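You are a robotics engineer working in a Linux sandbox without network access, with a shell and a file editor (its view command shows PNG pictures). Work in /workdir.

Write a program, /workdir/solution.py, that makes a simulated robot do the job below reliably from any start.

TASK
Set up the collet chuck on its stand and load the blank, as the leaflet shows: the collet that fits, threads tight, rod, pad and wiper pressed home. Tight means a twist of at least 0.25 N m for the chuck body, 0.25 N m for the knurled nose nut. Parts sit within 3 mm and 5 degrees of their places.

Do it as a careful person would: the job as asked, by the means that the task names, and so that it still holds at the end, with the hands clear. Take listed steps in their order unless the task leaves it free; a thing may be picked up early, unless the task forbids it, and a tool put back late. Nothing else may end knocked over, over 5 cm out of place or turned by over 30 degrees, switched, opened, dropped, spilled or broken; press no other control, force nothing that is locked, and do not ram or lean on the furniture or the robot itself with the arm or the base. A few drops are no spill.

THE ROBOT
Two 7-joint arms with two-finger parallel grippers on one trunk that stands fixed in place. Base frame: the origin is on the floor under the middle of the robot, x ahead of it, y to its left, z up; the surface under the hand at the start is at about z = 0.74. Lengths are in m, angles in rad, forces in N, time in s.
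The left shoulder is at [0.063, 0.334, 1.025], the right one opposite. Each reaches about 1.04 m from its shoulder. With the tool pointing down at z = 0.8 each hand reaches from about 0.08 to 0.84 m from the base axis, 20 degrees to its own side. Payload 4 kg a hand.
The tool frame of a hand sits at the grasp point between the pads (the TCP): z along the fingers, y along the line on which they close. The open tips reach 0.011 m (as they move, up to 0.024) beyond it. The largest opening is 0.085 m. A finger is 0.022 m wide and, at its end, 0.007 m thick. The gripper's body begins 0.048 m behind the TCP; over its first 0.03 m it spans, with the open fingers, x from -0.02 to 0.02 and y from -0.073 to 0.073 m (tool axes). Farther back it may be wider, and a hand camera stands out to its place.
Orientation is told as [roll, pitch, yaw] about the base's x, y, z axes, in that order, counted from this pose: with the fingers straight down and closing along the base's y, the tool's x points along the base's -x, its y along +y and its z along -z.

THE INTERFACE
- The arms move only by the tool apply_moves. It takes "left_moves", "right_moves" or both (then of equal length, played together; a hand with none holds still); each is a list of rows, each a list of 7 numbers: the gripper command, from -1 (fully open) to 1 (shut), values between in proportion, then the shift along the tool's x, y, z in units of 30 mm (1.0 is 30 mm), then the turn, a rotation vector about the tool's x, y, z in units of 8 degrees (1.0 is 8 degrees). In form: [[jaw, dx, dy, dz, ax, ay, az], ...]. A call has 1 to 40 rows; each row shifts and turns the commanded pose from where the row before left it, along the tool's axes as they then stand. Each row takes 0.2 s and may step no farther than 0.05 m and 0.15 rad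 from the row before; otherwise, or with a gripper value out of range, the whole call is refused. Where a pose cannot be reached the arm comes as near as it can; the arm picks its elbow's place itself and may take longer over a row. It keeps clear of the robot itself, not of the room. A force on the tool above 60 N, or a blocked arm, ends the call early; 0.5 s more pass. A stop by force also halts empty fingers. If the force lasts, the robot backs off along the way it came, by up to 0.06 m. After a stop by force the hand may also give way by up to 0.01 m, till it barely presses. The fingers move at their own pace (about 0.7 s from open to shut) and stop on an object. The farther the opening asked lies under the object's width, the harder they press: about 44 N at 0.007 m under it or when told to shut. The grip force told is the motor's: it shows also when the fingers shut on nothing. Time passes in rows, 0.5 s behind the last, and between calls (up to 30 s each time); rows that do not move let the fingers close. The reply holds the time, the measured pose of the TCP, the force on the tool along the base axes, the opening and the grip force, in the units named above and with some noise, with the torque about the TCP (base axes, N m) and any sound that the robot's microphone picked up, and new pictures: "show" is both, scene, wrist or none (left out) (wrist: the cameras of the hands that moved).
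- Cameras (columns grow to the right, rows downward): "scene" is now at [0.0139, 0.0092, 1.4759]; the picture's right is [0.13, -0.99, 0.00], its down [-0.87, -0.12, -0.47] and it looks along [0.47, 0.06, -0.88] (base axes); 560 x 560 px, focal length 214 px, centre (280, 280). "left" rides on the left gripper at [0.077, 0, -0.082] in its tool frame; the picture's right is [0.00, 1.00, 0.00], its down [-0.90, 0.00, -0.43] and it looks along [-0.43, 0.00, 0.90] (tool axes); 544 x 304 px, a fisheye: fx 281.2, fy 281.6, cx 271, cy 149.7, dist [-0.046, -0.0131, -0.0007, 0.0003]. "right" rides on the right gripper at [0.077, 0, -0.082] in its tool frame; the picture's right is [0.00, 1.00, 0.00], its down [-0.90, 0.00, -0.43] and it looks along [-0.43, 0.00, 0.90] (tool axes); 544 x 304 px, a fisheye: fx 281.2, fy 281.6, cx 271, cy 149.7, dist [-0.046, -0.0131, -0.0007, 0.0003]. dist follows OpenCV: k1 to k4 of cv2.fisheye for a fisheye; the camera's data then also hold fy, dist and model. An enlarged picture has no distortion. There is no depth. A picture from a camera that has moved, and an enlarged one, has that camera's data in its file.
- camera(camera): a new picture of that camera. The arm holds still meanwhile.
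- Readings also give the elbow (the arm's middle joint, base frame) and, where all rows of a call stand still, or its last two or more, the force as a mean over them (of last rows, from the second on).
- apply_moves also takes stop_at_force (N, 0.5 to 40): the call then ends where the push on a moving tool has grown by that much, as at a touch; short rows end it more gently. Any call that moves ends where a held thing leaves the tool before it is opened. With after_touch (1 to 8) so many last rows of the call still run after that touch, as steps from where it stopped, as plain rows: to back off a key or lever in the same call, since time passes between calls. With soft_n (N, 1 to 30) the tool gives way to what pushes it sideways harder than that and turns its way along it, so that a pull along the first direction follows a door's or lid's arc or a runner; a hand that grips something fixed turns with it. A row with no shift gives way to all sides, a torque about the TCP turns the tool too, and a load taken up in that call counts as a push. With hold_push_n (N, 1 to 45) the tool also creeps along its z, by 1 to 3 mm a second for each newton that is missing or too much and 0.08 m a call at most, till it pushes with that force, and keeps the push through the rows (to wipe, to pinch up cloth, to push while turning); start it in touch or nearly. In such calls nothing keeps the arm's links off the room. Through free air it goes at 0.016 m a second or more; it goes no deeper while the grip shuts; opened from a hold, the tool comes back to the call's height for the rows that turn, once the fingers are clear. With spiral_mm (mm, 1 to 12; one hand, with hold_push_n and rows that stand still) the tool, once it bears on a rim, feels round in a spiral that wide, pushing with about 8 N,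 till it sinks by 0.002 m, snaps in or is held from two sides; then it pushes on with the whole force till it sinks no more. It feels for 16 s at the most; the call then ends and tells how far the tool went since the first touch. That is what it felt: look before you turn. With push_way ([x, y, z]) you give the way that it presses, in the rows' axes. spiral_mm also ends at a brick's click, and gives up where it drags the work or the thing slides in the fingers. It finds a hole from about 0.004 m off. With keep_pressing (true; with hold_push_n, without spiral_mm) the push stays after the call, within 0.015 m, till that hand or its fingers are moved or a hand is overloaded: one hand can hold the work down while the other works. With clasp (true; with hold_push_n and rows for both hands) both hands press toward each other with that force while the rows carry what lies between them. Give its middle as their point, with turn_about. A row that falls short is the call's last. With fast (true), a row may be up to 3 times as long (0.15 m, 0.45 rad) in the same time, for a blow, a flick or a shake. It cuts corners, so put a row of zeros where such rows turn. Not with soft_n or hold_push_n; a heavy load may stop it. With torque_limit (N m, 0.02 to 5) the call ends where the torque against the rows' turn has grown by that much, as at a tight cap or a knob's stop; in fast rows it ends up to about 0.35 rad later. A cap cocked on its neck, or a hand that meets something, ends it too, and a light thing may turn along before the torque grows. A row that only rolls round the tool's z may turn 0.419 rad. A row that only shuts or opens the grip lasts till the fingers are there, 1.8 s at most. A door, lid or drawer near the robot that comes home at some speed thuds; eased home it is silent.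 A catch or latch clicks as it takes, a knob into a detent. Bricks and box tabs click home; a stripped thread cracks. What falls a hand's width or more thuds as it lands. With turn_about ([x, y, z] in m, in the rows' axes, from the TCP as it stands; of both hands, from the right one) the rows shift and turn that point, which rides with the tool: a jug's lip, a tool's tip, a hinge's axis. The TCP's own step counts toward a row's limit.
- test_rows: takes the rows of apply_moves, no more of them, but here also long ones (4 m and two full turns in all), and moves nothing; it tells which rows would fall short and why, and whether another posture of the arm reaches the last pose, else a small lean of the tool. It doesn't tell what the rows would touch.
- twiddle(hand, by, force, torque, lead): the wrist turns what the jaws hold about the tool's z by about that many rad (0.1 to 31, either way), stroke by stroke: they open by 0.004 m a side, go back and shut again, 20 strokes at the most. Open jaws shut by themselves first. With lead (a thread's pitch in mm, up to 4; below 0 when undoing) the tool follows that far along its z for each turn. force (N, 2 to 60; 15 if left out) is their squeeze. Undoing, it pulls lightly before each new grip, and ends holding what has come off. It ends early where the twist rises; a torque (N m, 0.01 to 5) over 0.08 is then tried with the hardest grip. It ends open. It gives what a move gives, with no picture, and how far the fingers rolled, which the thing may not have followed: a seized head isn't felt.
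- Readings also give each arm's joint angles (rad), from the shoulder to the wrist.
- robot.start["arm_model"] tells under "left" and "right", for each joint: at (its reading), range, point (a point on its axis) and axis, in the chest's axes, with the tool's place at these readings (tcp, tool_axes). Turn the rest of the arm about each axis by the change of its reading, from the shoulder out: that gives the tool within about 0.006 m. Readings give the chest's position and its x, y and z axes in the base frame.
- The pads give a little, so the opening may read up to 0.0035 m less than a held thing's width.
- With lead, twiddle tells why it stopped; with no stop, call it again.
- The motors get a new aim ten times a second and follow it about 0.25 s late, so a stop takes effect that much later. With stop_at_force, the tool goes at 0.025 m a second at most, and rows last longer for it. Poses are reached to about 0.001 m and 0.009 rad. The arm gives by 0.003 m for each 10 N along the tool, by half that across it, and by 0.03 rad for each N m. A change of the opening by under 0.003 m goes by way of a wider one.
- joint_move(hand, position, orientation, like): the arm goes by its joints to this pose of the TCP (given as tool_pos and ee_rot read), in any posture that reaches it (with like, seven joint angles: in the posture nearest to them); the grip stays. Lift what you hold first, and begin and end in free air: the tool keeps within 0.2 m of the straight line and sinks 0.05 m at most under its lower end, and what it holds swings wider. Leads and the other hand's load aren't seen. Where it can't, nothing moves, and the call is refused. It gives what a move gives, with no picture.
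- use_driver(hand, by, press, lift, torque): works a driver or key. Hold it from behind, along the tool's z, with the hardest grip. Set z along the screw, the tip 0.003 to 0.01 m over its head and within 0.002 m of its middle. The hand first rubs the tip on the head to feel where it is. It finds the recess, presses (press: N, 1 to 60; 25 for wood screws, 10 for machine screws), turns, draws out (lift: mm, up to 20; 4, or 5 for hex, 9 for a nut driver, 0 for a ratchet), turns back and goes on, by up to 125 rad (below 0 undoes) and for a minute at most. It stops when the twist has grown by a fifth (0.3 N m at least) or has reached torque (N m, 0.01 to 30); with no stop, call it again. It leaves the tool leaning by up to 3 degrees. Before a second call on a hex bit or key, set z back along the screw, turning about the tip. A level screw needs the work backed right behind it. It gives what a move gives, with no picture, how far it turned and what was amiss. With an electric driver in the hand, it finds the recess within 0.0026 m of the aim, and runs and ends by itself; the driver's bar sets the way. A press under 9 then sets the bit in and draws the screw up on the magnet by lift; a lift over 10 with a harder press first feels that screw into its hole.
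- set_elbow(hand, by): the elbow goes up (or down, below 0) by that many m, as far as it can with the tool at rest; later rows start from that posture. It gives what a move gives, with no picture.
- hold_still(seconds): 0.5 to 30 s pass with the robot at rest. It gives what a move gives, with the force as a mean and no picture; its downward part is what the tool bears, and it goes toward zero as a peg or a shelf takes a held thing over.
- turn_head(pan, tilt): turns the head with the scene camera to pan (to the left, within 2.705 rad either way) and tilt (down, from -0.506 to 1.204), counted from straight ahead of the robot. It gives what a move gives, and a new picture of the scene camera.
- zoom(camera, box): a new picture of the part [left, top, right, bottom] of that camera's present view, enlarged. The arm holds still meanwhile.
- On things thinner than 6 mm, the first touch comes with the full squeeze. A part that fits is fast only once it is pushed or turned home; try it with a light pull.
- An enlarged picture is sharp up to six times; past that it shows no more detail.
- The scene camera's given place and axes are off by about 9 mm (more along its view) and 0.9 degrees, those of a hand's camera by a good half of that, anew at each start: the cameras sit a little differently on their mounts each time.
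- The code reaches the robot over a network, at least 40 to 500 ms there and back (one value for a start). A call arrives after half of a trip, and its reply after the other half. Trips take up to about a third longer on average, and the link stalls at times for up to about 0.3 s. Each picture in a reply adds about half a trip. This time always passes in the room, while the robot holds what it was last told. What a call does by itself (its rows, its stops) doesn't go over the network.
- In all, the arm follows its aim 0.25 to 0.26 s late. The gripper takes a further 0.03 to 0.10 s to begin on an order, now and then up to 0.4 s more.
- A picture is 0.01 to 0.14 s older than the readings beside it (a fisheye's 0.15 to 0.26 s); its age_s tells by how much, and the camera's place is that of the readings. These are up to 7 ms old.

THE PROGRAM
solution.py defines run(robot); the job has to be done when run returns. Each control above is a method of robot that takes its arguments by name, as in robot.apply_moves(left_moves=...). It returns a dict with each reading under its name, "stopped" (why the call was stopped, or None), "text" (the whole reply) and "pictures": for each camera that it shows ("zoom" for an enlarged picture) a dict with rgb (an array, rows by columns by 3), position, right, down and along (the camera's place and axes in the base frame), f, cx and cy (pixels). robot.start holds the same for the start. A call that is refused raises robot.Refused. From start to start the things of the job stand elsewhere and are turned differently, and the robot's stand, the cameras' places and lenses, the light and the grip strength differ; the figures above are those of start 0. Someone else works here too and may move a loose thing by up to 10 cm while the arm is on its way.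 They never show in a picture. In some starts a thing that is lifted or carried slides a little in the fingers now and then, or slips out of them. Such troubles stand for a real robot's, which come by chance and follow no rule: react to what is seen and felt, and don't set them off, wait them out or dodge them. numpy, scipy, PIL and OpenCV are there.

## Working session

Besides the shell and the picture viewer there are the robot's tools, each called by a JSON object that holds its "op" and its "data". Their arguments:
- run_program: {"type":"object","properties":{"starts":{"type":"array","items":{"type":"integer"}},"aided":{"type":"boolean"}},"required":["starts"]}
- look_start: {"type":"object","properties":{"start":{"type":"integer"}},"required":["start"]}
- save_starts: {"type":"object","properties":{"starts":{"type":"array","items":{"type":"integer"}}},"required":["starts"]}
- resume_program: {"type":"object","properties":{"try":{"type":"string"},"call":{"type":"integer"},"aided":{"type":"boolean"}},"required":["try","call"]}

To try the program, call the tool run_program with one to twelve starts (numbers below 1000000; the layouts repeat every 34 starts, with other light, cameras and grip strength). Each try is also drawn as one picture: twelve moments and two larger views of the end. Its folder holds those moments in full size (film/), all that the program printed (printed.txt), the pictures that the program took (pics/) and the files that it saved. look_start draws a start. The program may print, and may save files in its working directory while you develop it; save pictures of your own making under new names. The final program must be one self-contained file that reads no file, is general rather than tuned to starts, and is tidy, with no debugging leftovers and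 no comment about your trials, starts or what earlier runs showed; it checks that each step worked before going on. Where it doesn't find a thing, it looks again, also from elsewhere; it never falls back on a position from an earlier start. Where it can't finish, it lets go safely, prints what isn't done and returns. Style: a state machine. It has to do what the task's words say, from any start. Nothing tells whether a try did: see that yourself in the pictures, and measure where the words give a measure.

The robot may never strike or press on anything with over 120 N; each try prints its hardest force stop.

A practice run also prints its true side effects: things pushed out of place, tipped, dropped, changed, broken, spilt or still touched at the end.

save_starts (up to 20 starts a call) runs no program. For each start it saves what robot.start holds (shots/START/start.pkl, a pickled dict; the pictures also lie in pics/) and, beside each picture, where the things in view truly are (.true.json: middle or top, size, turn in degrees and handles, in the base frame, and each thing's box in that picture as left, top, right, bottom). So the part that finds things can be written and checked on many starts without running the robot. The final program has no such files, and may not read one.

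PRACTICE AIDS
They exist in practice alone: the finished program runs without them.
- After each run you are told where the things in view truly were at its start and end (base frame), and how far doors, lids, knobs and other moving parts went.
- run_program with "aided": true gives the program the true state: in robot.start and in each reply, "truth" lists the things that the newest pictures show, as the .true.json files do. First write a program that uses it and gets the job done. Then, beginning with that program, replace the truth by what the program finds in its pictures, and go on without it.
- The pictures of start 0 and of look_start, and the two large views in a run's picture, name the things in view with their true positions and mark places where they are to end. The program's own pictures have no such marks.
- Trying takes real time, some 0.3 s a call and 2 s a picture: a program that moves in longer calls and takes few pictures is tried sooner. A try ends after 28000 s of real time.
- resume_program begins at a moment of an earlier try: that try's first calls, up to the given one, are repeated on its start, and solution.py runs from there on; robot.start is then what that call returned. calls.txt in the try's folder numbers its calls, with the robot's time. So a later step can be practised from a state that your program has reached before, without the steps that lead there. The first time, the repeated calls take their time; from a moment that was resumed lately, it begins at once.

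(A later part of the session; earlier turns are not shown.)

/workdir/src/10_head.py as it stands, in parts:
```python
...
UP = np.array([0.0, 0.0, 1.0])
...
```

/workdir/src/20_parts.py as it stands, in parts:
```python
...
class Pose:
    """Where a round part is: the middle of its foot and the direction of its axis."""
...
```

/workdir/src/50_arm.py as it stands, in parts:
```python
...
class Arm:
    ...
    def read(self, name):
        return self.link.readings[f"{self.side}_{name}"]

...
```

```bash
cd /workdir && sed -n 322,376p src/60_job.py; cat dev/logger.py; cat dev/ha.py; cat dev/build.sh
```

```text
        return State.VERIFY

    def verify(self):
        """Sees whether the part is home."""
        step = self.step
        match = self.look_at_stack()
        if match.score < SEEN or not self.engaged(match.pose):
            raise Trouble(f"the {step.solid.name} does not sit on the stand")
        self.bench.loose[step.solid] = Pose(at_height(self.arm.stand.foot, match.pose.foot[2]), UP)
        if (step.pitch or step.pressed) and not (self.fastened and match.pose.foot[2] < BENCH + step.seat + 2 * MM):
            return State.SCREW if step.pitch else State.PRESS
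        del self.bench.loose[step.solid]
        self.bench.seats[step.solid] = step.seat
        return State.NEXT_STEP

    def recover(self):
        """Takes up the step again from how things now are."""
        if not self.step:
            return State.SURVEY
        if self.gripping():
            self.troubles_with_grip += 1
            return State.INSPECT if self.troubles_with_grip == 1 else State.SET_DOWN
        if self.held:
            self.last_seen = self.step.solid.middle(self.held_pose())
        self.let_go()
        return State.SEARCH

    def withdraw(self):
        """Sets down what is held, and takes the hand away."""
        if self.gripping():
            self.set_down()
        self.held = None
        if self.bench.stand:
            self.rest()
        return State.DONE

    # Looking

    def scene_views(self, pan=0.0):
        """Enlarged views from the head that cover the bench within the arms' reach."""
        whole = View(self.link.call("turn_head", pan=pan, tilt=0.9)["pictures"]["scene"])
        points = np.array([(x, y, BENCH) for x in (0.48, 0.8) for y in (-0.48, -0.16, 0.16, 0.48)])
        return [self.link.zoom("scene", pixel, 0.2 * whole.focal / depth, self.scene_error)
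                for pixel, depth in zip(whole.project(points), (points - whole.eye) @ whole.axes[:, 2])]

    def look_at(self, point, spin, distance, radius):
        """A view of this much around the point, from this distance or as near as there is room."""
        self.arm.opening = Arm.MAX_OPENING
        obstacles, hull = self.bench.obstacles(), self.hull()
        for farther in np.arange(0, 0.2, 0.02):
            pose = self.arm.view_pose(point, distance + farther, spin)
            if clearance(hull, *pose, obstacles) > self.MARGIN:
                break
        self.travel(*pose)
        return self.arm.picture(point, radius)


import pickle, traceback, time as _time
S=['']
def run(robot):
    np.set_printoptions(suppress=True,linewidth=200,precision=1)
    F=open('log.txt','w'); N=[0]; T={}; EV=[]
    def log(*a): print(*a,file=F,flush=True)
    for t in robot.start.get('truth') or []: T[t['name']]=t
    job=Job(robot); call0=Link.call
    def tru():
        if not job.step: return ''
        t=next((t for n,t in T.items() if n.endswith(job.step.solid.name)),None)
        return t and f"| T {np.array(t['centre'])*1000-[0,0,740]} tilt {t['tilt']} yaw {t['yaw']}"
    def call(self,control,**kw):
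        N[0]+=1; r=call0(self,control,**kw)
        for t in r.get('truth') or []:
            o=T.get(t['name'])
            if o and 'carton' not in t['name'] and length(np.subtract(o['centre'],t['centre']))>.0025 and not((job.held or S[0]=='screw') and t['name'].endswith(job.step.solid.name)): log('      MOVED',t['name'],o['centre'],t['centre'],t['tilt'])
            T[t['name']]=t
        a=next((a for a in job.arms if a.side+'_moves' in kw or kw.get('hand')==a.side),None)
        if a:
            ex=[l[:150] for l in r['text'].split('\n') if not l.startswith(("left_","right_","chest","head","time")) and "joints allow" not in l]
            log(f"  #{N[0]} {r['time']} {a.side[0]} {control[:5]}{len(kw.get(a.side+'_moves',[]))}",*[f'{k[:9]}={v}' for k,v in kw.items() if k in('stop_at_force','hold_push_n','torque_limit')],'p',a.position*1000-[0,0,740],'spin %.1f lean %.3f'%(a.spin,length(split_axes(a.axes)[1])),'F',np.array(a.read('contact_force')),'w',round(a.read('width')*1000,1),*ex,*(['J',np.array(a.read('joint angles'))] if len(kw.get(a.side+'_moves',[0]*99))>12 else []))
        if control=='zoom':
            a=job.arm
            EV.append(dict(n=N[0],state=S[0],why=[f.name for f in traceback.extract_stack()][-5:-2],cam=kw['camera'],pic={k:v for k,v in r['pictures']['zoom'].items() if k!='rgb'},pose=(a.position,a.axes),width=a.read('width'),mount=a.mount_error if kw['camera']!='scene' else job.scene_error.copy(),stand=a.stand and a.stand.foot,truth=dict(T),loose={s.name:(p.foot,p.axis) for s,p in job.bench.loose.items()},part=job.step and job.step.solid.name,held=job.held and (job.held.foot,job.held.axis)))
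        return r
    Link.call=call
    def wrap(name):
        f=getattr(Job,name)
        def g(self):
            S[0]=name; log('==',name.upper(),job.step.solid.name if job.step else '',f'(call {N[0]}) cpu {_time.process_time():.0f}')
            try: r=f(self)
            except Trouble as e: log('!! TROUBLE',e,tru()); raise
            if name=='calibrate':
                for a in job.arms: log('   cal',a.mount_error*1000,a.stand.foot*1000)
            if name=='survey': log('   missing',[s.name for s in LOOSE if s not in job.bench.loose])
            return r
        setattr(Job,name,g)
    for s in State:
        if s is not State.DONE: wrap(s.name.lower())
    fit0=View.fit
    def fit(self,solid,*a,**k):
        m=fit0(self,solid,*a,**k)
        if S[0]=='search': return m
        h=m.pose.into(job.arm.position,job.arm.axes)
        log(f'    @{N[0]} fit',solid.name[-10:],round(m.score,2),m.pose.along(solid.height/2 if solid is not STAND else 0)*1000-[0,0,740],'tilt %.1f'%np.degrees(m.pose.tilt),'tool',h.foot*1000,tru() if solid is not STAND else ''); return m
    View.fit=fit
    ex0=Job.examine
    def examine(self,place):
        t=_time.process_time(); m=ex0(self,place); so=job.step.solid
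        for e in EV[-4:]: e.update(place=place,seats={s.name:v for s,v in job.bench.seats.items()},result=(m.score,m.pose.foot,m.pose.axis))
        log(f'    @{N[0]} examine',place[:2]*1000,round(m.score,2),so.middle(m.pose)*1000-[0,0,740],'tilt %.1f'%np.degrees(m.pose.tilt),tru(),'cpu %.0f'%(_time.process_time()-t)); return m
    Job.examine=examine
    if 'DEV' in globals(): DEV(job,robot,log,T)
    try: job.run()
    except Exception: log('CRASH',traceback.format_exc()); print('CRASH')
    finally: pickle.dump(EV,open('ev.pkl','wb')); F.close()


def DEV(job,robot,log,T):
    rng=np.random.default_rng(int(abs(sum(robot.start['left_tool_pos']))*1e5)+SEED)
    done=set(); al,ex=Job.align,Job.examine
    def align(self):
        arm,so=self.arm,self.step.solid
        if so in done or self.troubles or rng.random()>PDROP: done.add(so); return al(self)
        done.add(so); S[0]='align'
        d=rng.uniform(0,.008) if rng.random()<PSTACK else rng.uniform(.015,.08); way=unit(at_height(arm.position-arm.stand.foot,0))
        if apart(arm.stand.foot+way*d,arm.shoulder)>.66: way=-way
        log('== DROP',so.name,round(d*1000))
        p,A=self.tool_for(Pose.upright(arm.stand.foot+way*d,self.bench.top+20*MM),arm.upright_at(arm.stand.foot,arm.spin))
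        self.carry(p,rot(rng.normal(0,.03,3)*[1,1,0])@A)
        self.last_seen=arm.position; self.held=None; arm.grip(min(.085,self.step.width+.03)); self.link.call('hold_still',seconds=1)
        return State.RECOVER
    def examine(self,place):
        if next(t for n,t in T.items() if n.endswith(self.step.solid.name))['centre'][2]<.7:
            self.troubles=99; raise Trouble('FLOOR')
        return ex(self,place)
    Job.align,Job.examine=align,examine
SEED,PDROP,PSTACK=0,1.0,.5
#!/bin/sh
cd /workdir; cat src/*.py "$@" > solution.py; python3 -c "import solution"
```

```bash
cd /workdir && cat src/10_head.py src/20_parts.py src/40_bench.py
```

```text
"""Sets up a collet chuck on its stand and loads the blank."""
from dataclasses import dataclass, field
from enum import Enum, auto
from functools import cached_property
from itertools import product

import cv2
import numpy as np
from scipy.ndimage import maximum_filter1d
from scipy.optimize import least_squares
from scipy.spatial import KDTree
from scipy.spatial.transform import Rotation
from scipy.special import expit

MM = 0.001
BENCH = 0.74
UP = np.array([0.0, 0.0, 1.0])
LEVEL = np.eye(3)[:2]
TOOL_DOWN = np.diag([-1.0, 1.0, -1.0])
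GOLDEN_ANGLE = np.pi * (3 - np.sqrt(5))


# ---------------------------------------------------------------- geometry

def unit(v):
    return v / (np.linalg.norm(v, axis=-1, keepdims=True) + 1e-12)


def length(v):
    return float(np.linalg.norm(v))


def rot(vector):
    return Rotation.from_rotvec(vector).as_matrix()


def swing(a, b):
    """The shortest rotation vector that takes the direction a to b."""
    axis = np.cross(a, b)
    return unit(axis) * np.arctan2(length(axis), a @ b)


def at_height(point, z):
    return np.array([point[0], point[1], z])


def apart(a, b):
    """The distance of two points on the level."""
    return length((a - b)[:2])


def lattice(*spans):
    """All sums of shifts along the spans, each given as (direction, radius, step)."""
    shifts = np.zeros((1, 3))
    for direction, radius, step in spans:
        marks = np.arange(-round(radius / step), round(radius / step) + 1) * step
        shifts = (shifts[:, None] + np.outer(marks, direction)).reshape(-1, 3)
    return shifts


def level_grid(radius, step):
    return lattice((LEVEL[0], radius, step), (LEVEL[1], radius, step))


def tool_axes(yaw, lean=0.0):
    """Fingers down, turned by yaw and leaning about the line on which they close."""
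    return rot(UP * yaw) @ rot([0.0, lean, 0.0]) @ TOOL_DOWN


def split_axes(axes):
    """Tool axes as a yaw followed by a tilt (a level rotation vector)."""
    tilt = swing(-UP, axes[:, 2])
    level = rot(-tilt) @ axes @ TOOL_DOWN
    return np.arctan2(level[1, 0], level[0, 0]), tilt


def tip_reach(opening):
    """How far the finger tips stand beyond the TCP; the fingers swing on links."""
    link = 57 * MM
    return 24.5 * MM - link + np.sqrt(link ** 2 - (opening / 2 - 5 * MM) ** 2)


@dataclass
class Pose:
    """Where a round part is: the middle of its foot and the direction of its axis."""
    foot: np.ndarray
    axis: np.ndarray

    @classmethod
    def upright(cls, point, height=0.0):
        return cls(at_height(point, BENCH + height), UP)

    @property
    def frame(self):
        if self.axis[2] > -0.9:
            return rot(swing(UP, self.axis))
        return rot(swing(-UP, self.axis)) @ TOOL_DOWN

    @property
    def tilt(self):
        return float(np.arccos(np.clip(self.axis[2], -1, 1)))

    def along(self, distance):
        return self.foot + distance * self.axis

    def place(self, points):
        return self.foot + points @ self.frame.T

    def shifted(self, shift):
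        return Pose(self.foot + shift, self.axis)

    def turned(self, vector, about):
        turn = rot(vector)
        return Pose(about + turn @ (self.foot - about), turn @ self.axis)

    def into(self, position, axes):
        return Pose((self.foot - position) @ axes, self.axis @ axes)

    def out_of(self, position, axes):
        return Pose(position + axes @ self.foot, axes @ self.axis)


@dataclass(order=True)
class Match:
    score: float
    pose: Pose = field(compare=False)


# ---------------------------------------------------------------- the parts

class Solid:
    """A turned part. Its outline runs from the foot over the outside to the top, as corners
    (radius, height, finish) in mm; the finish is that of the face after the corner, and is
    left out where the face has no colour to go by. It comes to rest with
    its axis tilted by one of the rests, in degrees. A thing that is not quite round takes up
    bulk times its radius."""

    CELL = 0.1 * MM

    def __init__(self, name, outline, rests=(0, 90, 180), reversible=False, bulk=1.0):
        self.name, self.rests, self.reversible = name, np.radians(rests), reversible
        self.corners = np.array([corner[:2] for corner in outline]) * MM
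        self.finishes = [corner[2] if len(corner) > 2 else None for corner in outline]
        self.radius, self.height = self.corners.max(axis=0)
        self.extent = np.hypot(self.radius, self.height / 2)
        self.sides = np.roll(self.corners, -1, axis=0) - self.corners
        self.normals = unit(self.sides[:, ::-1] * [1, -1])
        cells = np.round(self.corners / self.CELL).astype(np.int32) + [0, 1]
        filled = cv2.fillPoly(np.zeros(cells.max(axis=0)[::-1] + 2, np.uint8), [cells], 1)
        self.section = cv2.distanceTransform(filled, cv2.DIST_L2, 3) * self.CELL
        self.rims = self._sample_rims()
        self.faces = self._sample_faces()
        self.shell = self._sample_shell() * [bulk, bulk, 1]

    @staticmethod
    def _revolve(section, angles):
        radius, height = np.transpose(section)
        return np.stack(np.broadcast_arrays(radius * np.cos(angles), radius * np.sin(angles), height), axis=-1)

    def _sample_rims(self):
        """Points, outward directions and tangents on every outer corner."""
        samples = []
        for i, corner in enumerate(self.corners):
            before, after = self.sides[i - 1], self.sides[i]
            if corner[0] > 0 and before[0] * after[1] > before[1] * after[0]:
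                angles = np.linspace(0, 2 * np.pi, 64, endpoint=False) + i
                samples.append([self._revolve(corner, angles),
                                self._revolve(unit(self.normals[i - 1] + self.normals[i]), angles),
                                self._revolve([1.0, 0.0], angles + np.pi / 2)])
        return np.concatenate(samples, axis=1)

    def _sample_faces(self, count=300):
        """For each finish, points and normals spread evenly over its faces."""
        areas = np.linalg.norm(self.sides, axis=1) * (self.corners + self.sides / 2)[:, 0]
        angles = np.arange(count) * GOLDEN_ANGLE
        faces = {}
        for finish in dict.fromkeys(filter(None, self.finishes)):
            bounds = np.cumsum([0, *(areas * [f == finish for f in self.finishes])])
            marks = (np.arange(count) + 0.5) / count * bounds[-1]
            side = np.searchsorted(bounds, marks) - 1
            section = self.corners[side] + self.sides[side] * ((marks - bounds[side]) / areas[side])[:, None]
            faces[finish] = self._revolve(section, angles), self._revolve(self.normals[side], angles)
        return faces

    def _sample_shell(self):
        """Points all over the outside, for keeping clear of it."""
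        rings = [self._revolve(point, np.linspace(0, 2 * np.pi, int(point[0] / MM) + 4, endpoint=False))
                 for corner, side, normal in zip(self.corners, self.sides, self.normals) if normal.max() > 0.1
                 for point in np.linspace(corner, corner + side, int(length(side) / (10 * MM)) + 1, endpoint=False)]
        return np.concatenate(rings)

    def middle(self, pose):
        return pose.along(self.height / 2)

    def rest_height(self, tilt):
        """How high its middle is over the bench when it rests with this tilt."""
        return max((self.corners - [0, self.height / 2]) @ [np.sin(tilt), -np.cos(tilt)])

    def resting(self, place, tilt):
        """Its poses at rest on this place with this tilt, turned every way."""
        count = int(np.pi * np.sin(tilt) * self.extent / (2 * MM)) + 1
        ways = np.linspace(0, 2 * np.pi, count, endpoint=False)
        axes = self._revolve([np.sin(tilt), np.cos(tilt)], ways[ways < np.pi] if self.reversible else ways)
        return [Pose(at_height(place, BENCH + self.rest_height(tilt)) - axis * self.height / 2, axis) for axis in axes]

    def tumbled(self, middle):
        """Its poses around this middle, with the axis pointing every way."""
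        count = int(4 * np.pi * (self.extent / (5 * MM)) ** 2) + 60
        rises = np.linspace(1, -1, count)
        axes = self._revolve(np.transpose([np.sqrt(1 - rises ** 2), rises]), np.arange(count) * GOLDEN_ANGLE)
        return [Pose(middle - axis * self.height / 2, axis) for axis in axes if axis[2] >= 0 or not self.reversible]

    def reversed(self, pose):
        return Pose(pose.along(self.height), -pose.axis)

    def righted(self, pose):
        """The measured pose, with the upper end as the top where both are alike, and plumb where it nearly is."""
        if self.reversible and pose.axis[2] < 0:
            pose = self.reversed(pose)
        turn = swing(pose.axis, UP * np.copysign(1, pose.axis[2]))
        return pose.turned(turn, self.middle(pose)) if length(turn) < 0.05 else pose

    def contours(self, eye):
        """Like the rims, for the straight outlines seen from eye (in the part's frame)."""
        samples = [np.zeros((3, 0, 3))]
        for corner, side, normal in zip(self.corners, self.sides, self.normals):
            if normal[0] > 0.95 and side[1] > 4 * MM and length(eye[:2]) > 1.5 * corner[0]:
                section = corner + np.linspace(0.15, 0.85, int(side[1] / (1.5 * MM)))[:, None] * side
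                offset = corner[0] - (eye[2] - corner[1]) * normal[1] / normal[0]
                for way in (-1, 1):
                    angle = np.arctan2(eye[1], eye[0]) + way * np.arccos(np.clip(offset / length(eye[:2]), -1, 1))
                    angles = np.full(len(section), angle)
                    samples.append([self._revolve(s, angles) for s in (section, normal, unit(side))])
        return np.concatenate(samples, axis=1)

    def hides(self, pose, points, eye):
        """Which of the points this solid hides from the eye."""
        frame = pose.frame
        steps = np.linspace(0, 1, 70) ** 2 * 2.4 * self.extent
        rays = ((points - pose.foot) @ frame)[:, None] + (unit(eye - points) @ frame)[:, None] * steps[:, None]
        return self.depths(rays).any(axis=1)

    def depths(self, points):
        """How deep inside of it the points are, which are given in its own frame."""
        column = np.minimum(np.rint(np.hypot(points[..., 0], points[..., 1]) / self.CELL), self.section.shape[1] - 1)
        row = np.clip(np.rint(points[..., 2] / self.CELL) + 1, 0, self.section.shape[0] - 1)
        return self.section[row.astype(int), column.astype(int)]

    def has_room(self, pose, things):
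        """Whether it can be at this pose without sinking into the bench or the things."""
        points = pose.place(self.shell)
        depths = [other.depths((points - place.foot) @ place.frame).max() for other, place in things]
        return max([BENCH - points[:, 2].min(), *depths]) < 3 * MM


def collet(band, bore):
    return Solid(f"{band} band collet", [
        (bore, 0, "steel"), (15.5, 0, "steel"), (20.2, 25), (21.5, 26, band), (21.5, 35.2, "steel"),
        (20.7, 36, "steel"), (16, 36), (16, 40, "steel"), (15, 41, "steel"), (bore + 1, 41),
        (bore, 40)], rests=(0, 76.5, 180))


STAND = Solid("stand", [
    (0, 0), (62, 0), (62, 12.5, "slate"), (60.5, 14, "slate"), (32, 14), (32, 38.5), (30.5, 40, "steel"), (18, 40),
    (18, 59.5), (17, 60.5), (17, 62.5), (15.5, 64, "steel"), (7, 64), (6.2, 63.2), (6.2, 47), (0, 47)])
ROD = Solid("stop rod", [
    (0, 0, "steel"), (4.8, 0), (6, 1.2, "steel"), (6, 16, "steel"), (11, 16, "steel"), (11, 20.5),
    (10.5, 21, "steel"), (6, 21, "steel"), (6, 42.8, "steel"), (4.8, 44, "steel"), (0, 44)], rests=(0, 102.6))
PAD = Solid("brass stop pad", [
    (0, 10), (6.2, 10), (6.2, 0.8), (7, 0, "brass"), (10, 0), (10.5, 0.5, "brass"), (10.5, 13),
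    (9.5, 14, "brass"), (0, 14)])
SPACER = Solid("blue spacer ring", [
    (18.5, 1), (19.5, 0, "blue"), (27.4, 0), (28, 0.6), (28, 9.4), (27.4, 10, "blue"), (19.5, 10),
    (18.5, 9)], rests=(0, 90), reversible=True)
BODY = Solid("chuck body", [
    (18, 0, "black"), (27, 0, "black"), (27, 51), (24, 52), (24, 59), (23.3, 60), (22.2, 62),
    (20.2, 62, "black"), (17, 38), (17, 20), (18, 20, "black")])
RED_COLLET = collet("red", 12.8)
GREEN_COLLET = collet("green", 10.3)
BLANK = Solid("sleeve blank", [
    (7, 1), (8, 0, "steel"), (11.5, 0), (12.5, 1, "steel"), (12.5, 69), (11.5, 70, "steel"), (8, 70),
    (7, 69)], rests=(0, 90), reversible=True)
THRUST_RING = Solid("bronze thrust ring", [
    (16.3, 0.8), (17.1, 0, "brass"), (20.7, 0), (21.5, 0.8, "brass"), (21.5, 8.2), (20.7, 9, "brass"),
    (17.1, 9), (16.3, 8.2, "dim brass")], rests=(0, 90), reversible=True)
NUT = Solid("knurled nose nut", [
    (24, 0, "black"), (29, 0, "black"), (29, 29), (28.6, 30, "black"), (28.6, 34.2), (27.8, 35, "black"),
    (17.9, 35), (17.1, 34.2), (17.1, 30, "black"), (24, 30, "black")])
WIPER = Solid("orange wiper ring", [
    (13.2, 0.8), (14, 0, "orange"), (16.8, 0), (16.8, 5, "orange"), (21, 5, "orange"), (21, 13.2),
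    (20.2, 14, "orange"), (14, 14), (13.2, 13.2, "dim orange")])
HOLDER = Solid("stop rod holder", [
    (0, 0), (26, 0), (26, 18, "slate"), (7, 18), (6.2, 17), (6.2, 2), (0, 2)], bulk=1.36)

LOOSE = (BODY, NUT, SPACER, RED_COLLET, GREEN_COLLET, WIPER, THRUST_RING, BLANK, PAD, HOLDER, ROD)


# ---------------------------------------------------------------- the bench

class Bench:
    """What is known of the bench: the stand with the parts seated on it, the loose things,
    and the wall that the leaflet and the cartons make at the back."""

    LEAFLET_HEIGHT, LEAFLET_SLOPE, CARTON_HEIGHT = 0.27, 0.7, 0.12
    COLUMN_RADIUS = 33 * MM

    def __init__(self):
        self.stand = None
        self.seats = {STAND: 0.0}
        self.loose = {}
        self.lost = None  # a part that may be anywhere, even on top of the stack
        self.wall = np.zeros((0, 3))

    @property
    def top(self):
        """The height of the stack over the bench."""
        return max(seat + solid.height for solid, seat in self.seats.items())

    def stack(self, stand):
        return [(solid, Pose.upright(stand.foot, seat)) for solid, seat in self.seats.items()]

    def around(self, place, stand, without=None):
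        """The things that may touch or hide what is at this place."""
        return [(solid, pose) for solid, pose in (*self.stack(stand), *self.loose.items())
                if solid is not without and apart(pose.foot, place) < 0.12]

    def shift(self, shift):
        self.stand = self.stand.shifted(shift)
        self.loose = {solid: pose.shifted(shift) for solid, pose in self.loose.items()}
        self.wall = self.wall + shift

    def obstacles(self, without=None):
        things = [*self.stack(self.stand), *self.loose.items()]
        if self.lost:
            things.append((self.lost, Pose.upright(self.stand.foot, self.top)))
        return np.concatenate([self.wall] + [pose.place(solid.shell) for solid, pose in things if solid is not without])

    def over_stand(self):
        """Points at the height of the stack all over the stand: a load is raised beside it, not above its base."""
        return STAND.shell * [1, 1, 0] + self.stand.along(self.top)

    def observe(self, views):
        """Notes and returns the loose things that stand upright in the views."""
        matches = [(match, solid) for view in views for solid in LOOSE if solid not in (*self.seats, self.lost)
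                   for match in view.search(solid) if match.score > SEEN]
        found = {STAND: self.stand}
        for match, solid in sorted(matches, key=lambda entry: -entry[0].score):
            jump = length(match.pose.foot - self.loose.get(solid, match.pose).foot)
            if solid not in found and jump < 0.15 and all(
                    apart(match.pose.foot, pose.foot) > 0.9 * (solid.radius + other.radius)
                    for other, pose in found.items()):
                found[solid] = self.loose[solid] = match.pose
        return found

    def sightings(self, views, count):
        """The likeliest places of the lost part in the views, leaving aside what the known things explain."""
        self.observe(views)
        bodies = [pose.place(solid.shell) for solid, pose in (*self.stack(self.stand), *self.loose.items())]
        bodies[0] = self.stand.place(STAND.shell[np.hypot(*STAND.shell.T[:2]) < self.COLUMN_RADIUS])
        matches = []
        for view in views:
            view.disregard(bodies)
            matches += [match for tilt in self.lost.rests for match in view.search(self.lost, tilt, 0.2)]
        places = []
        for match in sorted(matches, reverse=True):
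            place = self.lost.middle(match.pose)
            if match.score > SEEN / 2 and all(apart(place, other) > 25 * MM for other in places):
                places.append(place)
        return places[:count]

    def detours(self, line, width):
        """The line of points bent in many ways; first those that pass the things on the bench by this width."""
        things = KDTree(self.obstacles()[:, :2])
        aside = np.cross(UP, line[-1] - line[0])
        phase = np.linspace(0, np.pi, len(line))[:, None]

        def cost(way):
            crowding = expit((width - things.query(way[1:, :2], distance_upper_bound=3 * width)[0]) / (8 * MM))
            return np.linalg.norm(np.diff(way[:, :2], axis=0), axis=1) @ (1 + 6 * crowding)

        return sorted((line + aside * (bow * np.sin(phase) + wave * np.sin(2 * phase))
                       for bow, wave in product(np.linspace(-0.4, 0.4, 17), np.linspace(-0.2, 0.2, 9))), key=cost)

    def find_wall(self, views):
        """Behind the stand, finds where the bare bench ends."""
        xs, ys = self.stand.foot[0] + np.arange(0.1, 0.45, 0.005), np.arange(-0.7, 0.7, 0.01)
        cells = np.array([(x, y, BENCH) for y in ys for x in xs])
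        covered, paper = (np.any([view.sample(mask(view), cells) for view in views], axis=0).reshape(len(ys), -1)
                          for mask in (lambda view: ~view.bare,
                                       lambda view: (view.tint[..., 0] > 0.4) & (view.tint[..., 2] > 0)))
        covered = cv2.morphologyEx(cv2.medianBlur(np.uint8(covered), 5), cv2.MORPH_OPEN, np.ones((9, 3)))
        paper = cv2.blur(paper.mean(axis=1), (1, 5)).ravel() > 0.25
        self.wall = np.reshape([
            (xs[row.argmax()] + leaflet * self.LEAFLET_SLOPE * height, y, BENCH + height)
            for y, row, leaflet in zip(ys, covered, paper) if row.any()
            for height in np.arange(0, self.LEAFLET_HEIGHT if leaflet else self.CARTON_HEIGHT, 0.015)], (-1, 3))
```

```bash
cd /workdir && cat src/30_view.py
```

```text
# ---------------------------------------------------------------- pictures

# Mean and spread of log brightness, log red/green and log blue/green, counted from the bench's.
FINISHES = {
    "bench": ((-0.05, 0.0, 0.0), (0.20, 0.05, 0.05)),
    "black": ((-0.95, 0.04, 0.08), (0.35, 0.09, 0.11)),
    "slate": ((-0.27, 0.11, 0.16), (0.25, 0.06, 0.07)),
    "steel": ((0.35, 0.15, 0.18), (0.45, 0.07, 0.08)),
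    "blue": ((-0.10, -0.35, 0.60), (0.30, 0.17, 0.15)),
    "brass": ((0.05, 0.41, -0.40), (0.40, 0.09, 0.13)),
    "dim brass": ((-0.60, 0.22, -0.36), (0.35, 0.13, 0.18)),
    "orange": ((0.22, 0.60, -0.60), (0.35, 0.10, 0.17)),
    "dim orange": ((-0.50, 0.60, -0.53), (0.35, 0.15, 0.22)),
    "red": ((-0.40, 0.78, 0.03), (0.35, 0.24, 0.14)),
    "green": ((-0.40, -0.46, -0.20), (0.30, 0.15, 0.13)),
}
SHADED = {"steel": None, "brass": "dim brass", "orange": "dim orange"}  # where they mirror the bench
SEEN = 0.45  # the score from which a match counts
PLAINLY_SEEN = 0.7
LENIENT = 0.7  # the least credit for colour where a part is expected: seen from near, steel mirrors the hand

# A part's freedoms in a fit: shifts and turns, each as long as is likely.
SLIDING = np.diag([3, 3, 0.5]) * MM, np.array([0.1 * UP])
TUMBLING = 5 * MM * np.eye(3), 0.2 * np.eye(3)


def gradients(image):
    return [cv2.Scharr(image, -1, *order) / 32 for order in ((1, 0), (0, 1))]


class View:
    """An enlarged picture and its camera. mount_error is a shift and a turn in the camera's axes;
    each of the screens holds the corners of a piece of the gripper that blocks the sight."""

    def __init__(self, picture, mount_error=np.zeros(6), screens=()):
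        self.given_eye = np.array(picture["position"], float)
        self.given_axes = Rotation.from_matrix(
            np.transpose([picture["right"], picture["down"], picture["along"]])).as_matrix()
        self.focal, self.centre = picture["f"], np.array([picture["cx"], picture["cy"]])
        self.size = np.array(picture["rgb"].shape[1::-1])
        self.correct(mount_error)
        self.rgb = picture["rgb"]
        self.screened = self.silhouette(screens)
        self.grain = self._edge_field() * ~self.screened

    def correct(self, mount_error):
        self.eye = self.given_eye + self.given_axes @ mount_error[:3]
        self.axes = self.given_axes @ rot(mount_error[3:])

    def silhouette(self, bodies):
        """The pixels on and next to the bodies, each given by points around it."""
        covered = np.zeros(self.size[::-1], np.uint8)
        for points in bodies:
            points = points[(points - self.eye) @ self.axes[:, 2] > 5 * MM]
            if len(points):
                cv2.fillConvexPoly(covered, cv2.convexHull(np.int32(self.project(points))), 1)
        return cv2.dilate(covered, np.ones((9, 9))) > 0

    def disregard(self, bodies):
        self.grain[self.silhouette(bodies)] = 0

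    def _log(self):
        return cv2.GaussianBlur(np.log(np.float32(self.rgb) + 20), (0, 0), 1.0)

    def _edge_field(self):
        """The edge direction at each pixel as a doubled angle, of length 1 where the edge is clear."""
        dx, dy = gradients(self._log())
        xx, yy, xy = (dx * dx).sum(2), (dy * dy).sum(2), (dx * dy).sum(2)
        noise = max(0.015 ** 2, 5 * float(np.percentile(xx + yy, 35)))
        return np.complex64((xx - yy + 2j * xy) / (xx + yy + noise))

    @cached_property
    def slopes(self):
        return gradients(cv2.GaussianBlur(np.float32(self.rgb), (0, 0), 1.0))

    @cached_property
    def tint(self):
        """Each pixel's brightness and colour, counted from those of the bench around it."""
        red, green, blue = cv2.split(self._log())
        tint = np.dstack([(red + green + blue) / 3, red - green, blue - green])
        small = tint[::8, ::8]
        bench = (small[..., 1] < -0.05) & (small[..., 2] < -0.03) & (small[..., 1] + small[..., 2] < -0.22)
        if bench.sum() < 20:
            return tint - np.float32([np.median(small[..., 0]), -0.22, -0.22])
        usual = np.median(small[bench], axis=0)
        weight = np.float32((np.abs(small - usual) < [0.5, 0.1, 0.1]).all(axis=2))
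        around = ((cv2.GaussianBlur(small * weight[..., None], (0, 0), 7) + 0.02 * usual)
                  / (cv2.GaussianBlur(weight, (0, 0), 7)[..., None] + 0.02))
        return tint - cv2.resize(around, tint.shape[1::-1])

    @cached_property
    def likeness(self):
        """For each finish, how much each pixel looks like it rather than like anything else."""
        tint = np.moveaxis(self.tint, 2, 0).copy()
        misfits = {finish: sum(((plane - mean) / spread) ** 2 for plane, mean, spread in zip(tint, *colour))
                   for finish, colour in FINISHES.items()}
        rival = np.minimum(np.min(list(misfits.values()), axis=0) + 4, np.minimum(misfits["bench"], 12))
        return {finish: np.float16(expit((rival - misfit) / 2)) for finish, misfit in misfits.items()}

    @cached_property
    def bare(self):
        """The pixels that may be bench, lit or in shadow."""
        return (self.tint[..., 0] < 0.4) & (np.abs(self.tint[..., 1:]) < 0.17).all(axis=2)

    def project(self, points):
        seen = (points - self.eye) @ self.axes
        return seen[..., :2] / seen[..., 2:] * self.focal + self.centre

    def shows(self, pixels, margin=2):
        return ((pixels >= margin) & (pixels < self.size - margin)).all(axis=-1)

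    def sample(self, image, points, shifts=lattice()):
        """The image's values at the points under each of the shifts; 0 outside of it."""
        seen = np.float32((points - self.eye) @ self.axes).T[:, None] + np.float32(shifts @ self.axes).T[:, :, None]
        column, row = (np.rint(seen[i] / seen[2] * self.focal + self.centre[i]).astype(np.int32) for i in (0, 1))
        inside = (column >= 0) & (column < self.size[0]) & (row >= 0) & (row < self.size[1])
        return image.ravel()[(row * self.size[0] + column) * inside] * inside

    def pixel_size(self, point):
        return length(point - self.eye) / self.focal

    def in_sight(self, points, outward, things):
        lifted = points + 0.25 * MM * outward
        screened = self.sample(self.screened, points)[0]
        return ~np.any([screened] + [solid.hides(pose, lifted, self.eye) for solid, pose in things], axis=0)

    def faces(self, solid, pose, others=()):
        """Each finish in sight, with its points and their shares of its area in the picture."""
        faces = []
        for finish, (points, normals) in solid.faces.items():
            points, normals = pose.place(points), normals @ pose.frame.T
            facing = (normals * unit(self.eye - points)).sum(axis=1)
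            seen = (facing > 0.25) & self.in_sight(points, normals, [(solid, pose), *others])
            mirrored = 2 * facing * normals[:, 2] - unit(self.eye - points)[:, 2]
            looks = {finish: mirrored > 0.3, SHADED[finish]: mirrored < -0.1} if finish in SHADED else {finish: True}
            for look, where in looks.items():
                if look and (seen & where).sum() > 5:
                    faces.append((look, points[seen & where], facing[seen & where] / facing[seen & where].sum()))
        return faces

    def edges(self, solid, pose, others=()):
        """The edge points in sight and the edges' normals in the picture."""
        frame = pose.frame
        points, outward, tangents = np.concatenate(
            [solid.rims, solid.contours((self.eye - pose.foot) @ frame)], axis=1) @ frame.T
        points = points + pose.foot
        seen = np.abs((tangents * unit(self.eye - points)).sum(axis=1)) < 0.9
        seen[seen] = self.in_sight(points[seen], outward[seen], [(solid, pose), *others])
        along = self.project(points[seen] + 0.1 * MM * tangents[seen]) - self.project(points[seen])
        return points[seen], unit(along[:, ::-1] * [1, -1])

    def scores(self, solid, pose, shifts, others=(), least_colour=LENIENT):
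        """Up to 1: how well edges and colours agree with the part at the more promising of the shifts."""
        points, normals = self.edges(solid, pose, others)
        directions = np.complex64((normals[:, 0] - 1j * normals[:, 1]) ** 2)
        few = slice(None, None, len(points) // 32 + 1)
        rough = np.concatenate([(self.sample(self.grain, points[few], batch) @ directions[few]).real
                                for batch in np.array_split(shifts, len(shifts) // 2000 + 1)])
        promising = np.argsort(-rough)[:100 + len(shifts) // 50]
        edge = (self.sample(self.grain, points, shifts[promising]) @ directions).real / max(len(points), 30)
        colours = [self.sample(self.likeness[finish], points, shifts[promising]) @ shares
                   for finish, points, shares in self.faces(solid, pose, others)]
        colour = np.prod(colours, axis=0) ** (1 / len(colours)) if colours else LENIENT
        scores = np.zeros(len(shifts))
        scores[promising] = edge * np.sqrt(np.maximum(colour, least_colour))
        return scores

    def best_match(self, solid, poses, shifts, others=(), least_colour=LENIENT):
        """The best of the poses under the best of the shifts."""
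        scores = [self.scores(solid, pose, shifts, others, least_colour) for pose in poses]
        which, where = np.unravel_index(np.argmax(scores), np.shape(scores))
        return Match(float(scores[which][where]), poses[which].shifted(shifts[where]))

    def search(self, solid, tilt=0.0, least_colour=0.0):
        """The best few matches of the part resting on the bench with this tilt, anywhere in the picture."""
        ray = self.axes @ [*((self.size / 2 - self.centre) / self.focal), 1]
        middle = self.eye + ray * (BENCH - self.eye[2]) / ray[2]
        pixel = self.pixel_size(middle)
        shifts = level_grid(0.62 * self.size.max() * pixel, 2.5 * pixel)
        poses = solid.resting(middle, tilt)
        scores = np.max([self.scores(solid, pose, shifts, (), least_colour) for pose in poses], axis=0)
        scores = scores.reshape(int(np.sqrt(len(shifts))), -1)
        peaks = np.flatnonzero((scores == cv2.dilate(scores, np.ones((9, 9)))) & (scores > 0.15))
        peaks = [peak for peak in peaks[np.argsort(-scores.ravel()[peaks])[:20]]
                 if self.on_bench(solid, poses[0].shifted(shifts[peak]))]
        return [self.best_match(solid, solid.resting(middle + shifts[peak], tilt), level_grid(5 * pixel, pixel), (),
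                                least_colour) for peak in peaks[:4]]

    def hunt(self, solid, low, high, radius, others):
        """The best few matches of the part, turned any way, with its middle near the plumb line from low to high."""
        middle, span = (low + high) / 2, np.hypot(radius, length(high - low) / 2)
        step = 2 * self.pixel_size(middle)
        shifts = lattice((self.axes[:, 0], span, step), (self.axes[:, 1], span, step),
                         (unit(middle - self.eye), span, 12 * MM))
        shifts = shifts[(np.hypot(*shifts.T[:2]) < radius) & (np.abs(shifts[:, 2]) < length(high - low) / 2)]
        best = []
        for match in sorted((self.best_match(solid, [pose], shifts, (), 0.3) for pose in solid.tumbled(middle)),
                            reverse=True):
            new = all(length(match.pose.foot - other.pose.foot) > 20 * MM or match.pose.axis @ other.pose.axis < 0.9
                      for other in best)
            if new and len(best) < 6 and solid.has_room(match.pose.shifted(6 * MM * unit(self.eye - middle)), others):
                best.append(match)
        return best

    def settle(self, solid, pose, others=()):
        """The best match close to the pose, which may be off along the line of sight as well."""
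        step = self.pixel_size(pose.foot)
        shifts = lattice((self.axes[:, 0], 3 * MM, 1.5 * step), (self.axes[:, 1], 3 * MM, 1.5 * step),
                         (unit(solid.middle(pose) - self.eye), 20 * MM, 2 * MM))
        return self.best_match(solid, [pose], shifts, others)

    def on_bench(self, solid, pose):
        """Whether there is bench around the part, as there is not around one printed on the leaflet."""
        angles = np.linspace(0, 2 * np.pi, 36, endpoint=False)
        ring = (at_height(solid.middle(pose), BENCH)
                + (solid.radius + 12 * MM) * np.transpose([np.cos(angles), np.sin(angles)]) @ LEVEL)
        ring = ring[self.in_sight(ring, UP, [(solid, pose)])]
        return self.sample(self.bare, ring).sum() > 0.55 * len(ring)

    def nearest_edges(self, points, normals, reach):
        """Where the picture has an edge near each point along its normal, and how clear it is."""
        offsets = np.arange(-reach - 1, reach + 1.1, 0.5)
        pixels = self.project(points)
        lines = np.float32(pixels[:, None] + normals[:, None] * offsets[:, None])
        dx, dy = (cv2.remap(slope, lines, None, cv2.INTER_CUBIC) for slope in self.slopes)
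        across = np.linalg.norm(dx * normals[:, :1, None] + dy * normals[:, 1:, None], axis=2)
        whole = np.sqrt((dx ** 2 + dy ** 2).sum(axis=2))
        before, middle, after = across[:, :-2], across[:, 1:-1], across[:, 2:]
        clarity = (middle > before) * (middle >= after) * (middle > 0.9 * whole[:, 1:-1]) * middle / (middle + 6)
        pick = np.arange(len(points)), (clarity * np.exp(-(offsets[1:-1] / reach) ** 2)).argmax(axis=1)
        offset = offsets[1:-1][pick[1]] + 0.25 * (after - before)[pick] / np.maximum(
            (2 * middle - before - after)[pick], 1e-3) * (clarity[pick] > 0)
        return pixels + normals * offset[:, None], clarity[pick] * self.shows(pixels, reach + 2)

    def edge_misfit(self, solid, pose, reach, others=()):
        """A function that tells how far, in pixels, a pose is from the edges found near this one."""
        points, normals = self.edges(solid, pose, others)
        if not len(points):
            return lambda trial: np.zeros(0)
        targets, clarity = self.nearest_edges(points, normals, reach)
        own = (points - pose.foot) @ pose.frame
        return lambda trial: ((self.project(trial.place(own)) - targets) * normals).sum(axis=1) * clarity

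    def fit(self, solid, pose, shifts, turns=np.zeros((0, 3)), others=(), more_views=()):
        """Fits the part to the edges, with these freedoms."""
        def posed(values):
            turned = pose.turned(values[len(shifts):] @ turns, solid.middle(pose))
            return turned.shifted(values[:len(shifts)] @ shifts)

        views, values = (self, *more_views), np.zeros(len(shifts) + len(turns))
        for reach in (5, 3, 2):
            misfits = [view.edge_misfit(solid, posed(values), reach, others) for view in views]
            values = solve(lambda trial: np.concatenate([misfit(posed(trial)) for misfit in misfits]), values)
        scores = [view.scores(solid, posed(values), lattice(), others) for view in views]
        return Match(float(np.mean(scores) + np.min(scores)) / 2, posed(values))


def solve(misfit, values):
    """Robust least squares on misfits in pixels, for values that are expected within about 1 of 0."""
    def residuals(trial):
        pixels = misfit(trial)
        return np.concatenate([pixels / np.sqrt(1 + np.abs(pixels) / 0.5), 1.5 * trial])

    return least_squares(residuals, values).x


def identify(solid, wide_views, close_views, low, high, others, radius=30 * MM):
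    """The match of the part near the plumb line from low to high that best agrees with views from two sides:
    at rest on the bench, or else, if that is clearly better, propped up in any way."""
    def best_of(poses, freedoms):
        matches = [close_views[0].fit(solid, pose, *freedoms, others, close_views[1:]) for pose in poses]
        return max((match for match in matches if solid.has_room(match.pose, others)), default=Match(0.0, None))

    resting = best_of([view.best_match(solid, solid.resting(low, tilt), level_grid(radius, 0.7 * MM), (), 0.1).pose
                       for view in wide_views for tilt in solid.rests], SLIDING)
    if resting.score > PLAINLY_SEEN:
        return resting
    matches = []
    for first, second in (wide_views, wide_views[::-1]):
        for match in first.hunt(solid, low, high, radius, others):
            pose = first.fit(solid, match.pose, *TUMBLING, others).pose
            depths = lattice((unit(solid.middle(pose) - first.eye), 25 * MM, MM))
            pose = second.best_match(solid, [pose], depths, others).pose
            matches.append(first.fit(solid, pose, *TUMBLING, others, [second]))
    propped = best_of([match.pose for match in sorted(matches)[-6:]], TUMBLING)
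    return propped if propped.score > resting.score + 0.05 else resting


def calibrate(views, poses):
    """A hand camera's mount error and the stand's place, from the stand's poses in several views."""
    misfits = [view.edge_misfit(STAND, pose, 2) for view, pose in zip(views, poses)]
    likely = np.array([10 * MM] * 3 + [0.02] * 3 + [30 * MM] * 2)
    middle = np.mean([pose.foot[:2] for pose in poses], axis=0)

    def misfit(values):
        for view in views:
            view.correct((values * likely)[:6])
        return np.concatenate([each(Pose.upright(middle + (values * likely)[6:])) for each in misfits])

    values = solve(misfit, np.zeros(8)) * likely
    return values[:6], Pose.upright(middle + values[6:])
```

```bash
cd /workdir && cat src/50_arm.py
```

```text
# ---------------------------------------------------------------- the robot

class Trouble(Exception):
    """A step did not go as it should."""


class Link:
    """The robot, with its latest readings and the sounds heard since they were cleared."""

    def __init__(self, robot):
        self.robot = robot
        self.readings = robot.start
        self.sounds = ""

    def call(self, control, **arguments):
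        try:
            reply = getattr(self.robot, control)(**arguments)
        except self.robot.Refused as refusal:
            raise Trouble(f"{control} was refused: {refusal}") from refusal
        if "left_tool_pos" in reply:
            self.readings = reply
        self.sounds += "".join(line for line in reply["text"].splitlines() if "heard" in line)
        return reply

    def zoom(self, camera, middle, half, mount_error, screens=()):
        """An enlarged square of the camera's picture, moved inside its frame."""
        frame = np.array(self.robot.start["pictures"][camera]["rgb"].shape[1::-1])
        half = int(min(half, frame.min() / 2))
        middle = np.clip(np.rint(middle), half, frame - half)
        box = [int(v) for v in (*(middle - half), *(middle + half))]
        return View(self.call("zoom", camera=camera, box=box)["pictures"]["zoom"], mount_error, screens)


class Arm:
    """One arm with its gripper and its hand camera."""

    MAX_OPENING = 85 * MM
    FINGER_HALF_WIDTH = 11 * MM
    UPPER_ARM, FOREARM, WRIST_TO_TCP = 0.421, 0.314, 0.3095
    WRIST_RANGE = (0.29, 0.722)
    BEND_RANGE = (0.3, 1.85)
    SPIN_RANGE = (0.6, 5.7)
    ROW_SHIFT, ROW_TURN = 30 * MM, np.radians(8)
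    CAMERA_PLACE = np.array([0.077, 0.0, -0.082])
    CAMERA_AXES = np.transpose([[0, 1, 0], [-0.903, 0, -0.43], [-0.43, 0, 0.903]])

    def __init__(self, link, side):
        self.link, self.side = link, side
        self.sign = 1 if side == "left" else -1
        start = link.robot.start
        self.shoulder = (np.array(start["chest position"])
                         + np.array(start["arm_model"][side]["point"][1]) @ np.array(start["chest axes"]))
        self.lens = start["pictures"][side]
        self.rest = np.array([0.33, self.sign * 0.58, 1.04])
        self.opening = self.MAX_OPENING
        self.mount_error = np.zeros(6)
        self.stand = None  # the stand's pose as this arm measures it

    # Readings

    def read(self, name):
        return self.link.readings[f"{self.side}_{name}"]

    @property
    def position(self):
        return np.array(self.read("tool_pos"))

    @property
    def axes(self):
        return Rotation.from_euler("xyz", self.read("ee_rot")).as_matrix() @ TOOL_DOWN

    @property
    def push(self):
        """The force with which the tool bears down."""
        return self.read("contact_force")[2]

    @property
    def spin(self):
        """The wrist's roll, clockwise from above; it has its stops near 0 and 2 pi."""
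        by_joint = np.pi + self.sign * self.read("joint angles")[6]
        spin = self.spin_at(self.position, self.axes)
        return spin + 2 * np.pi * round((by_joint - spin) / (2 * np.pi))

    # Reach and room

    def bearing(self, point):
        return np.arctan2(point[1] - self.shoulder[1], point[0] - self.shoulder[0])

    def upright_at(self, point, spin):
        return tool_axes(self.bearing(point) - np.clip(spin, 0.8, 5.5))

    def spin_at(self, position, axes):
        return (self.bearing(position) - split_axes(axes)[0]) % (2 * np.pi)

    def stretch(self, position, axes):
        return length(position - self.WRIST_TO_TCP * axes[:, 2] - self.shoulder)

    def reaches(self, position, axes):
        """Whether the arm gets there with its elbow up and its wrist neither straight nor at a stop."""
        wrist = position - self.WRIST_TO_TCP * axes[:, 2] - self.shoulder
        stretch, way = length(wrist), unit(wrist)
        if not self.WRIST_RANGE[0] < stretch < self.WRIST_RANGE[1]:
            return False
        droop = np.arccos((self.FOREARM ** 2 + stretch ** 2 - self.UPPER_ARM ** 2) / (2 * self.FOREARM * stretch))
        forearm = way * np.cos(droop) - unit(UP - way * way[2]) * np.sin(droop)
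        return self.BEND_RANGE[0] < length(swing(forearm, axes[:, 2])) < self.BEND_RANGE[1]

    def within_reach(self, position, axes):
        """The position, drawn towards the shoulder on the level as far as need be."""
        inward = unit(at_height(self.shoulder - position, 0))
        return position + inward * 1.2 * max(0, self.stretch(position, axes) - self.WRIST_RANGE[1])

    def view_pose(self, point, distance, spin, least_lean=0.0):
        """A tool pose that points at the point from this far, as upright as the reach allows."""
        sideways = np.cross(unit(at_height(point - self.shoulder, 0)), UP)
        for lean in np.arange(least_lean, 0.9, 0.03):
            axes = rot(sideways * lean) @ self.upright_at(point, spin)
            position = point - distance * axes[:, 2]
            if self.stretch(position, axes) < self.WRIST_RANGE[1]:
                return position, axes
        raise Trouble(f"the {self.side} hand cannot get near enough to look")

    @staticmethod
    def hull(opening):
        """The fingers, links, wrist and camera as boxes (x, y and z ranges), mirrored along the tool's y."""
        pad, tip = opening / 2 / MM, tip_reach(opening) / MM
        return np.array([
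            [(-11, 11), (pad, pad + 8), (tip - 38, tip)],
            [(-14, 14), (pad, pad + 17), (tip - 45, tip - 17)],
            [(-20, 20), (pad, pad + 33), (-48, tip - 36)],
            [(-20, 20), (30, 73), (-48, -35)],
            [(-38, 38), (0, 73), (-130, -52)],
            [(20, 102), (0, 20), (-130, -76)],
            [(20, 80), (0, 55), (-190, -130)],
            [(-50, 50), (0, 50), (-400, -130)]]) * MM

    # Pictures

    def picture(self, point, radius):
        """An enlarged view of this much around the point."""
        seen = ((point - self.position) @ self.axes - self.CAMERA_PLACE) @ self.CAMERA_AXES
        angle = np.arctan2(length(seen[:2]), seen[2])
        offset = self.lens["f"] * angle * (1 + self.lens["dist"][0] * angle ** 2) * unit(seen[:2])
        fingers = [self.position + np.array(list(product(*box))) * [1, side, 1] @ self.axes.T
                   for box in self.hull(self.read("width"))[:4] for side in (-1, 1)]
        return self.link.zoom(self.side, offset + [self.lens["cx"], self.lens["cy"]],
                              self.lens["f"] * radius / length(seen), self.mount_error, fingers)

    # Moves

    def row(self, shift=(0, 0, 0), turn=(0, 0, 0)):
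        jaw = np.clip(1 - 2 * self.opening / self.MAX_OPENING, -1, 1)
        return [float(v) for v in (jaw, *np.divide(shift, self.ROW_SHIFT), *np.divide(turn, self.ROW_TURN))]

    def line(self, position, axes, step):
        """Tool poses on the straight line to this one; the wrist rolls the way round that is free of its stops."""
        start, (yaw, tilt), (end_yaw, end_tilt) = self.position, split_axes(self.axes), split_axes(axes)
        turn = self.bearing(position) - self.spin_at(position, axes) - self.bearing(start) + self.spin
        if np.cos(end_yaw - yaw) > 0.998:
            turn = np.sin(end_yaw - yaw)
        count = int(max(length(position - start) / step, (abs(turn) + length(end_tilt - tilt)) / 0.145)) + 1
        return [(start + share * (position - start),
                 rot(tilt + share * (end_tilt - tilt)) @ tool_axes(yaw + share * turn))
                for share in np.linspace(0, 1, count + 1)]

    def rows_along(self, poses, step):
        rows = []
        for (start, axes), (end, end_axes) in zip(poses, poses[1:]):
            count = int(length(end - start) / step) + 1
            turn = Rotation.from_matrix(axes.T @ end_axes).as_rotvec() / count
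            rows += [self.row((end - start) @ axes @ rot(i * turn) / count, turn) for i in range(count)]
        return rows

    def play(self, rows, **options):
        """Plays the rows; returns why they were stopped, or None."""
        for first in range(0, len(rows), 40):
            reply = self.link.call("apply_moves", **{f"{self.side}_moves": rows[first:first + 40]}, **options)
            if reply["stopped"]:
                return reply["stopped"]
        return None

    def follow(self, poses, step):
        """Goes through the poses in free air and comes to rest."""
        stopped = self.play(self.rows_along(poses, step) + [self.row()])
        if stopped or length(self.position - poses[-1][0]) > 15 * MM:
            raise Trouble(f"the {self.side} hand did not arrive: {stopped or 'it fell short'}")

    def move(self, position, axes=None, step=15 * MM):
        self.follow(self.line(position, self.axes if axes is None else axes, step), step)

    def steer(self, position, axes):
        """Moves, and corrects what friction in the joints leaves undone."""
        for _ in range(7):
            self.move(position, axes, step=10 * MM)
            if length((self.position - position) * [1, 1, 0.6]) < 0.5 * MM:
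                break

    def lower(self, distance, force, aside=0.0):
        """Goes down by the distance or till the push has grown by the force; tells whether it touched."""
        count = int(distance / (4 * MM)) + 1
        return bool(self.play([self.row((aside - distance * UP) @ self.axes / count)] * count, stop_at_force=force))

    def grip(self, opening):
        self.opening = opening
        self.play([self.row()])

    def park(self):
        """Goes by the joints to the side of the bench, with the elbow up."""
        roll = np.copysign(2.17, self.read("joint angles")[6])
        yaw = self.bearing(self.rest) - np.pi - self.sign * roll
        self.link.call("joint_move", hand=self.side, position=self.rest.tolist(),
                       orientation=[0.0, 0.0, float(np.arctan2(np.sin(yaw), np.cos(yaw)))],
                       like=[-0.75, 0.175, 0.0, 1.755, 0.0, 1.21, float(roll)])


def headroom(boxes, position, axes):
    """How high over the bench the lowest corner of the boxes is."""
    ranges = boxes * np.where(np.arange(3) == 1, -np.abs(axes[2]), axes[2])[:, None]
    return position[2] - BENCH + ranges.min(axis=2).sum(axis=1).min()


def clearance(boxes, position, axes, points):
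    """How near the points come to the boxes of a tool at this pose; negative inside them."""
    local = (points - position) @ axes
    local[:, 1] = np.abs(local[:, 1])
    local = local[(np.abs(local[:, :2]) < 0.14).all(axis=1) & (local[:, 2] < boxes[:, 2].max() + 0.04)]
    outside = np.maximum(boxes[..., 0] - local[:, None], local[:, None] - boxes[..., 1])
    distances = np.linalg.norm(np.maximum(outside, 0), axis=2) + np.minimum(outside.max(axis=2), 0)
    return float(distances.min(initial=0.04))


def least_height(boxes, place, axes, points, margin):
    """The lowest TCP over this place from which the boxes stay clear of the bench and of the points by the margin."""
    position = at_height(place, BENCH)
    rise = margin - headroom(boxes, position, axes)
    local = (points[np.hypot(*(points - position).T[:2]) < 0.17 + 0.4 * length(axes[:2, 2])] - position) @ axes
    upward = np.where(np.abs(axes[2]) < 1e-6, 1e-6, axes[2])
    for box, side in product(boxes, (-1, 1)):
        faces = (box + [-margin, margin]).T * [1, side, 1]
        crossings = (local - faces[:, None]) / upward
        enters, leaves = crossings.min(axis=0).max(axis=1), crossings.max(axis=0).min(axis=1)
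        rise = leaves[leaves > enters].max(initial=rise)
    return BENCH + rise
```

```bash
cd /workdir && python3 - <<'E'
s=open('dev/logger.py').read()
s=s.replace("m=ex0(self,place); so=job.step.solid\n","m=ex0(self,place); so=job.step.solid\n        if m.pose is None: m.pose=Pose(np.zeros(3),UP)\n")
open('dev/logger.py','w').write(s)
E
dev/build.sh dev/logger.py dev/ha.py
```

```text
(no output)
```

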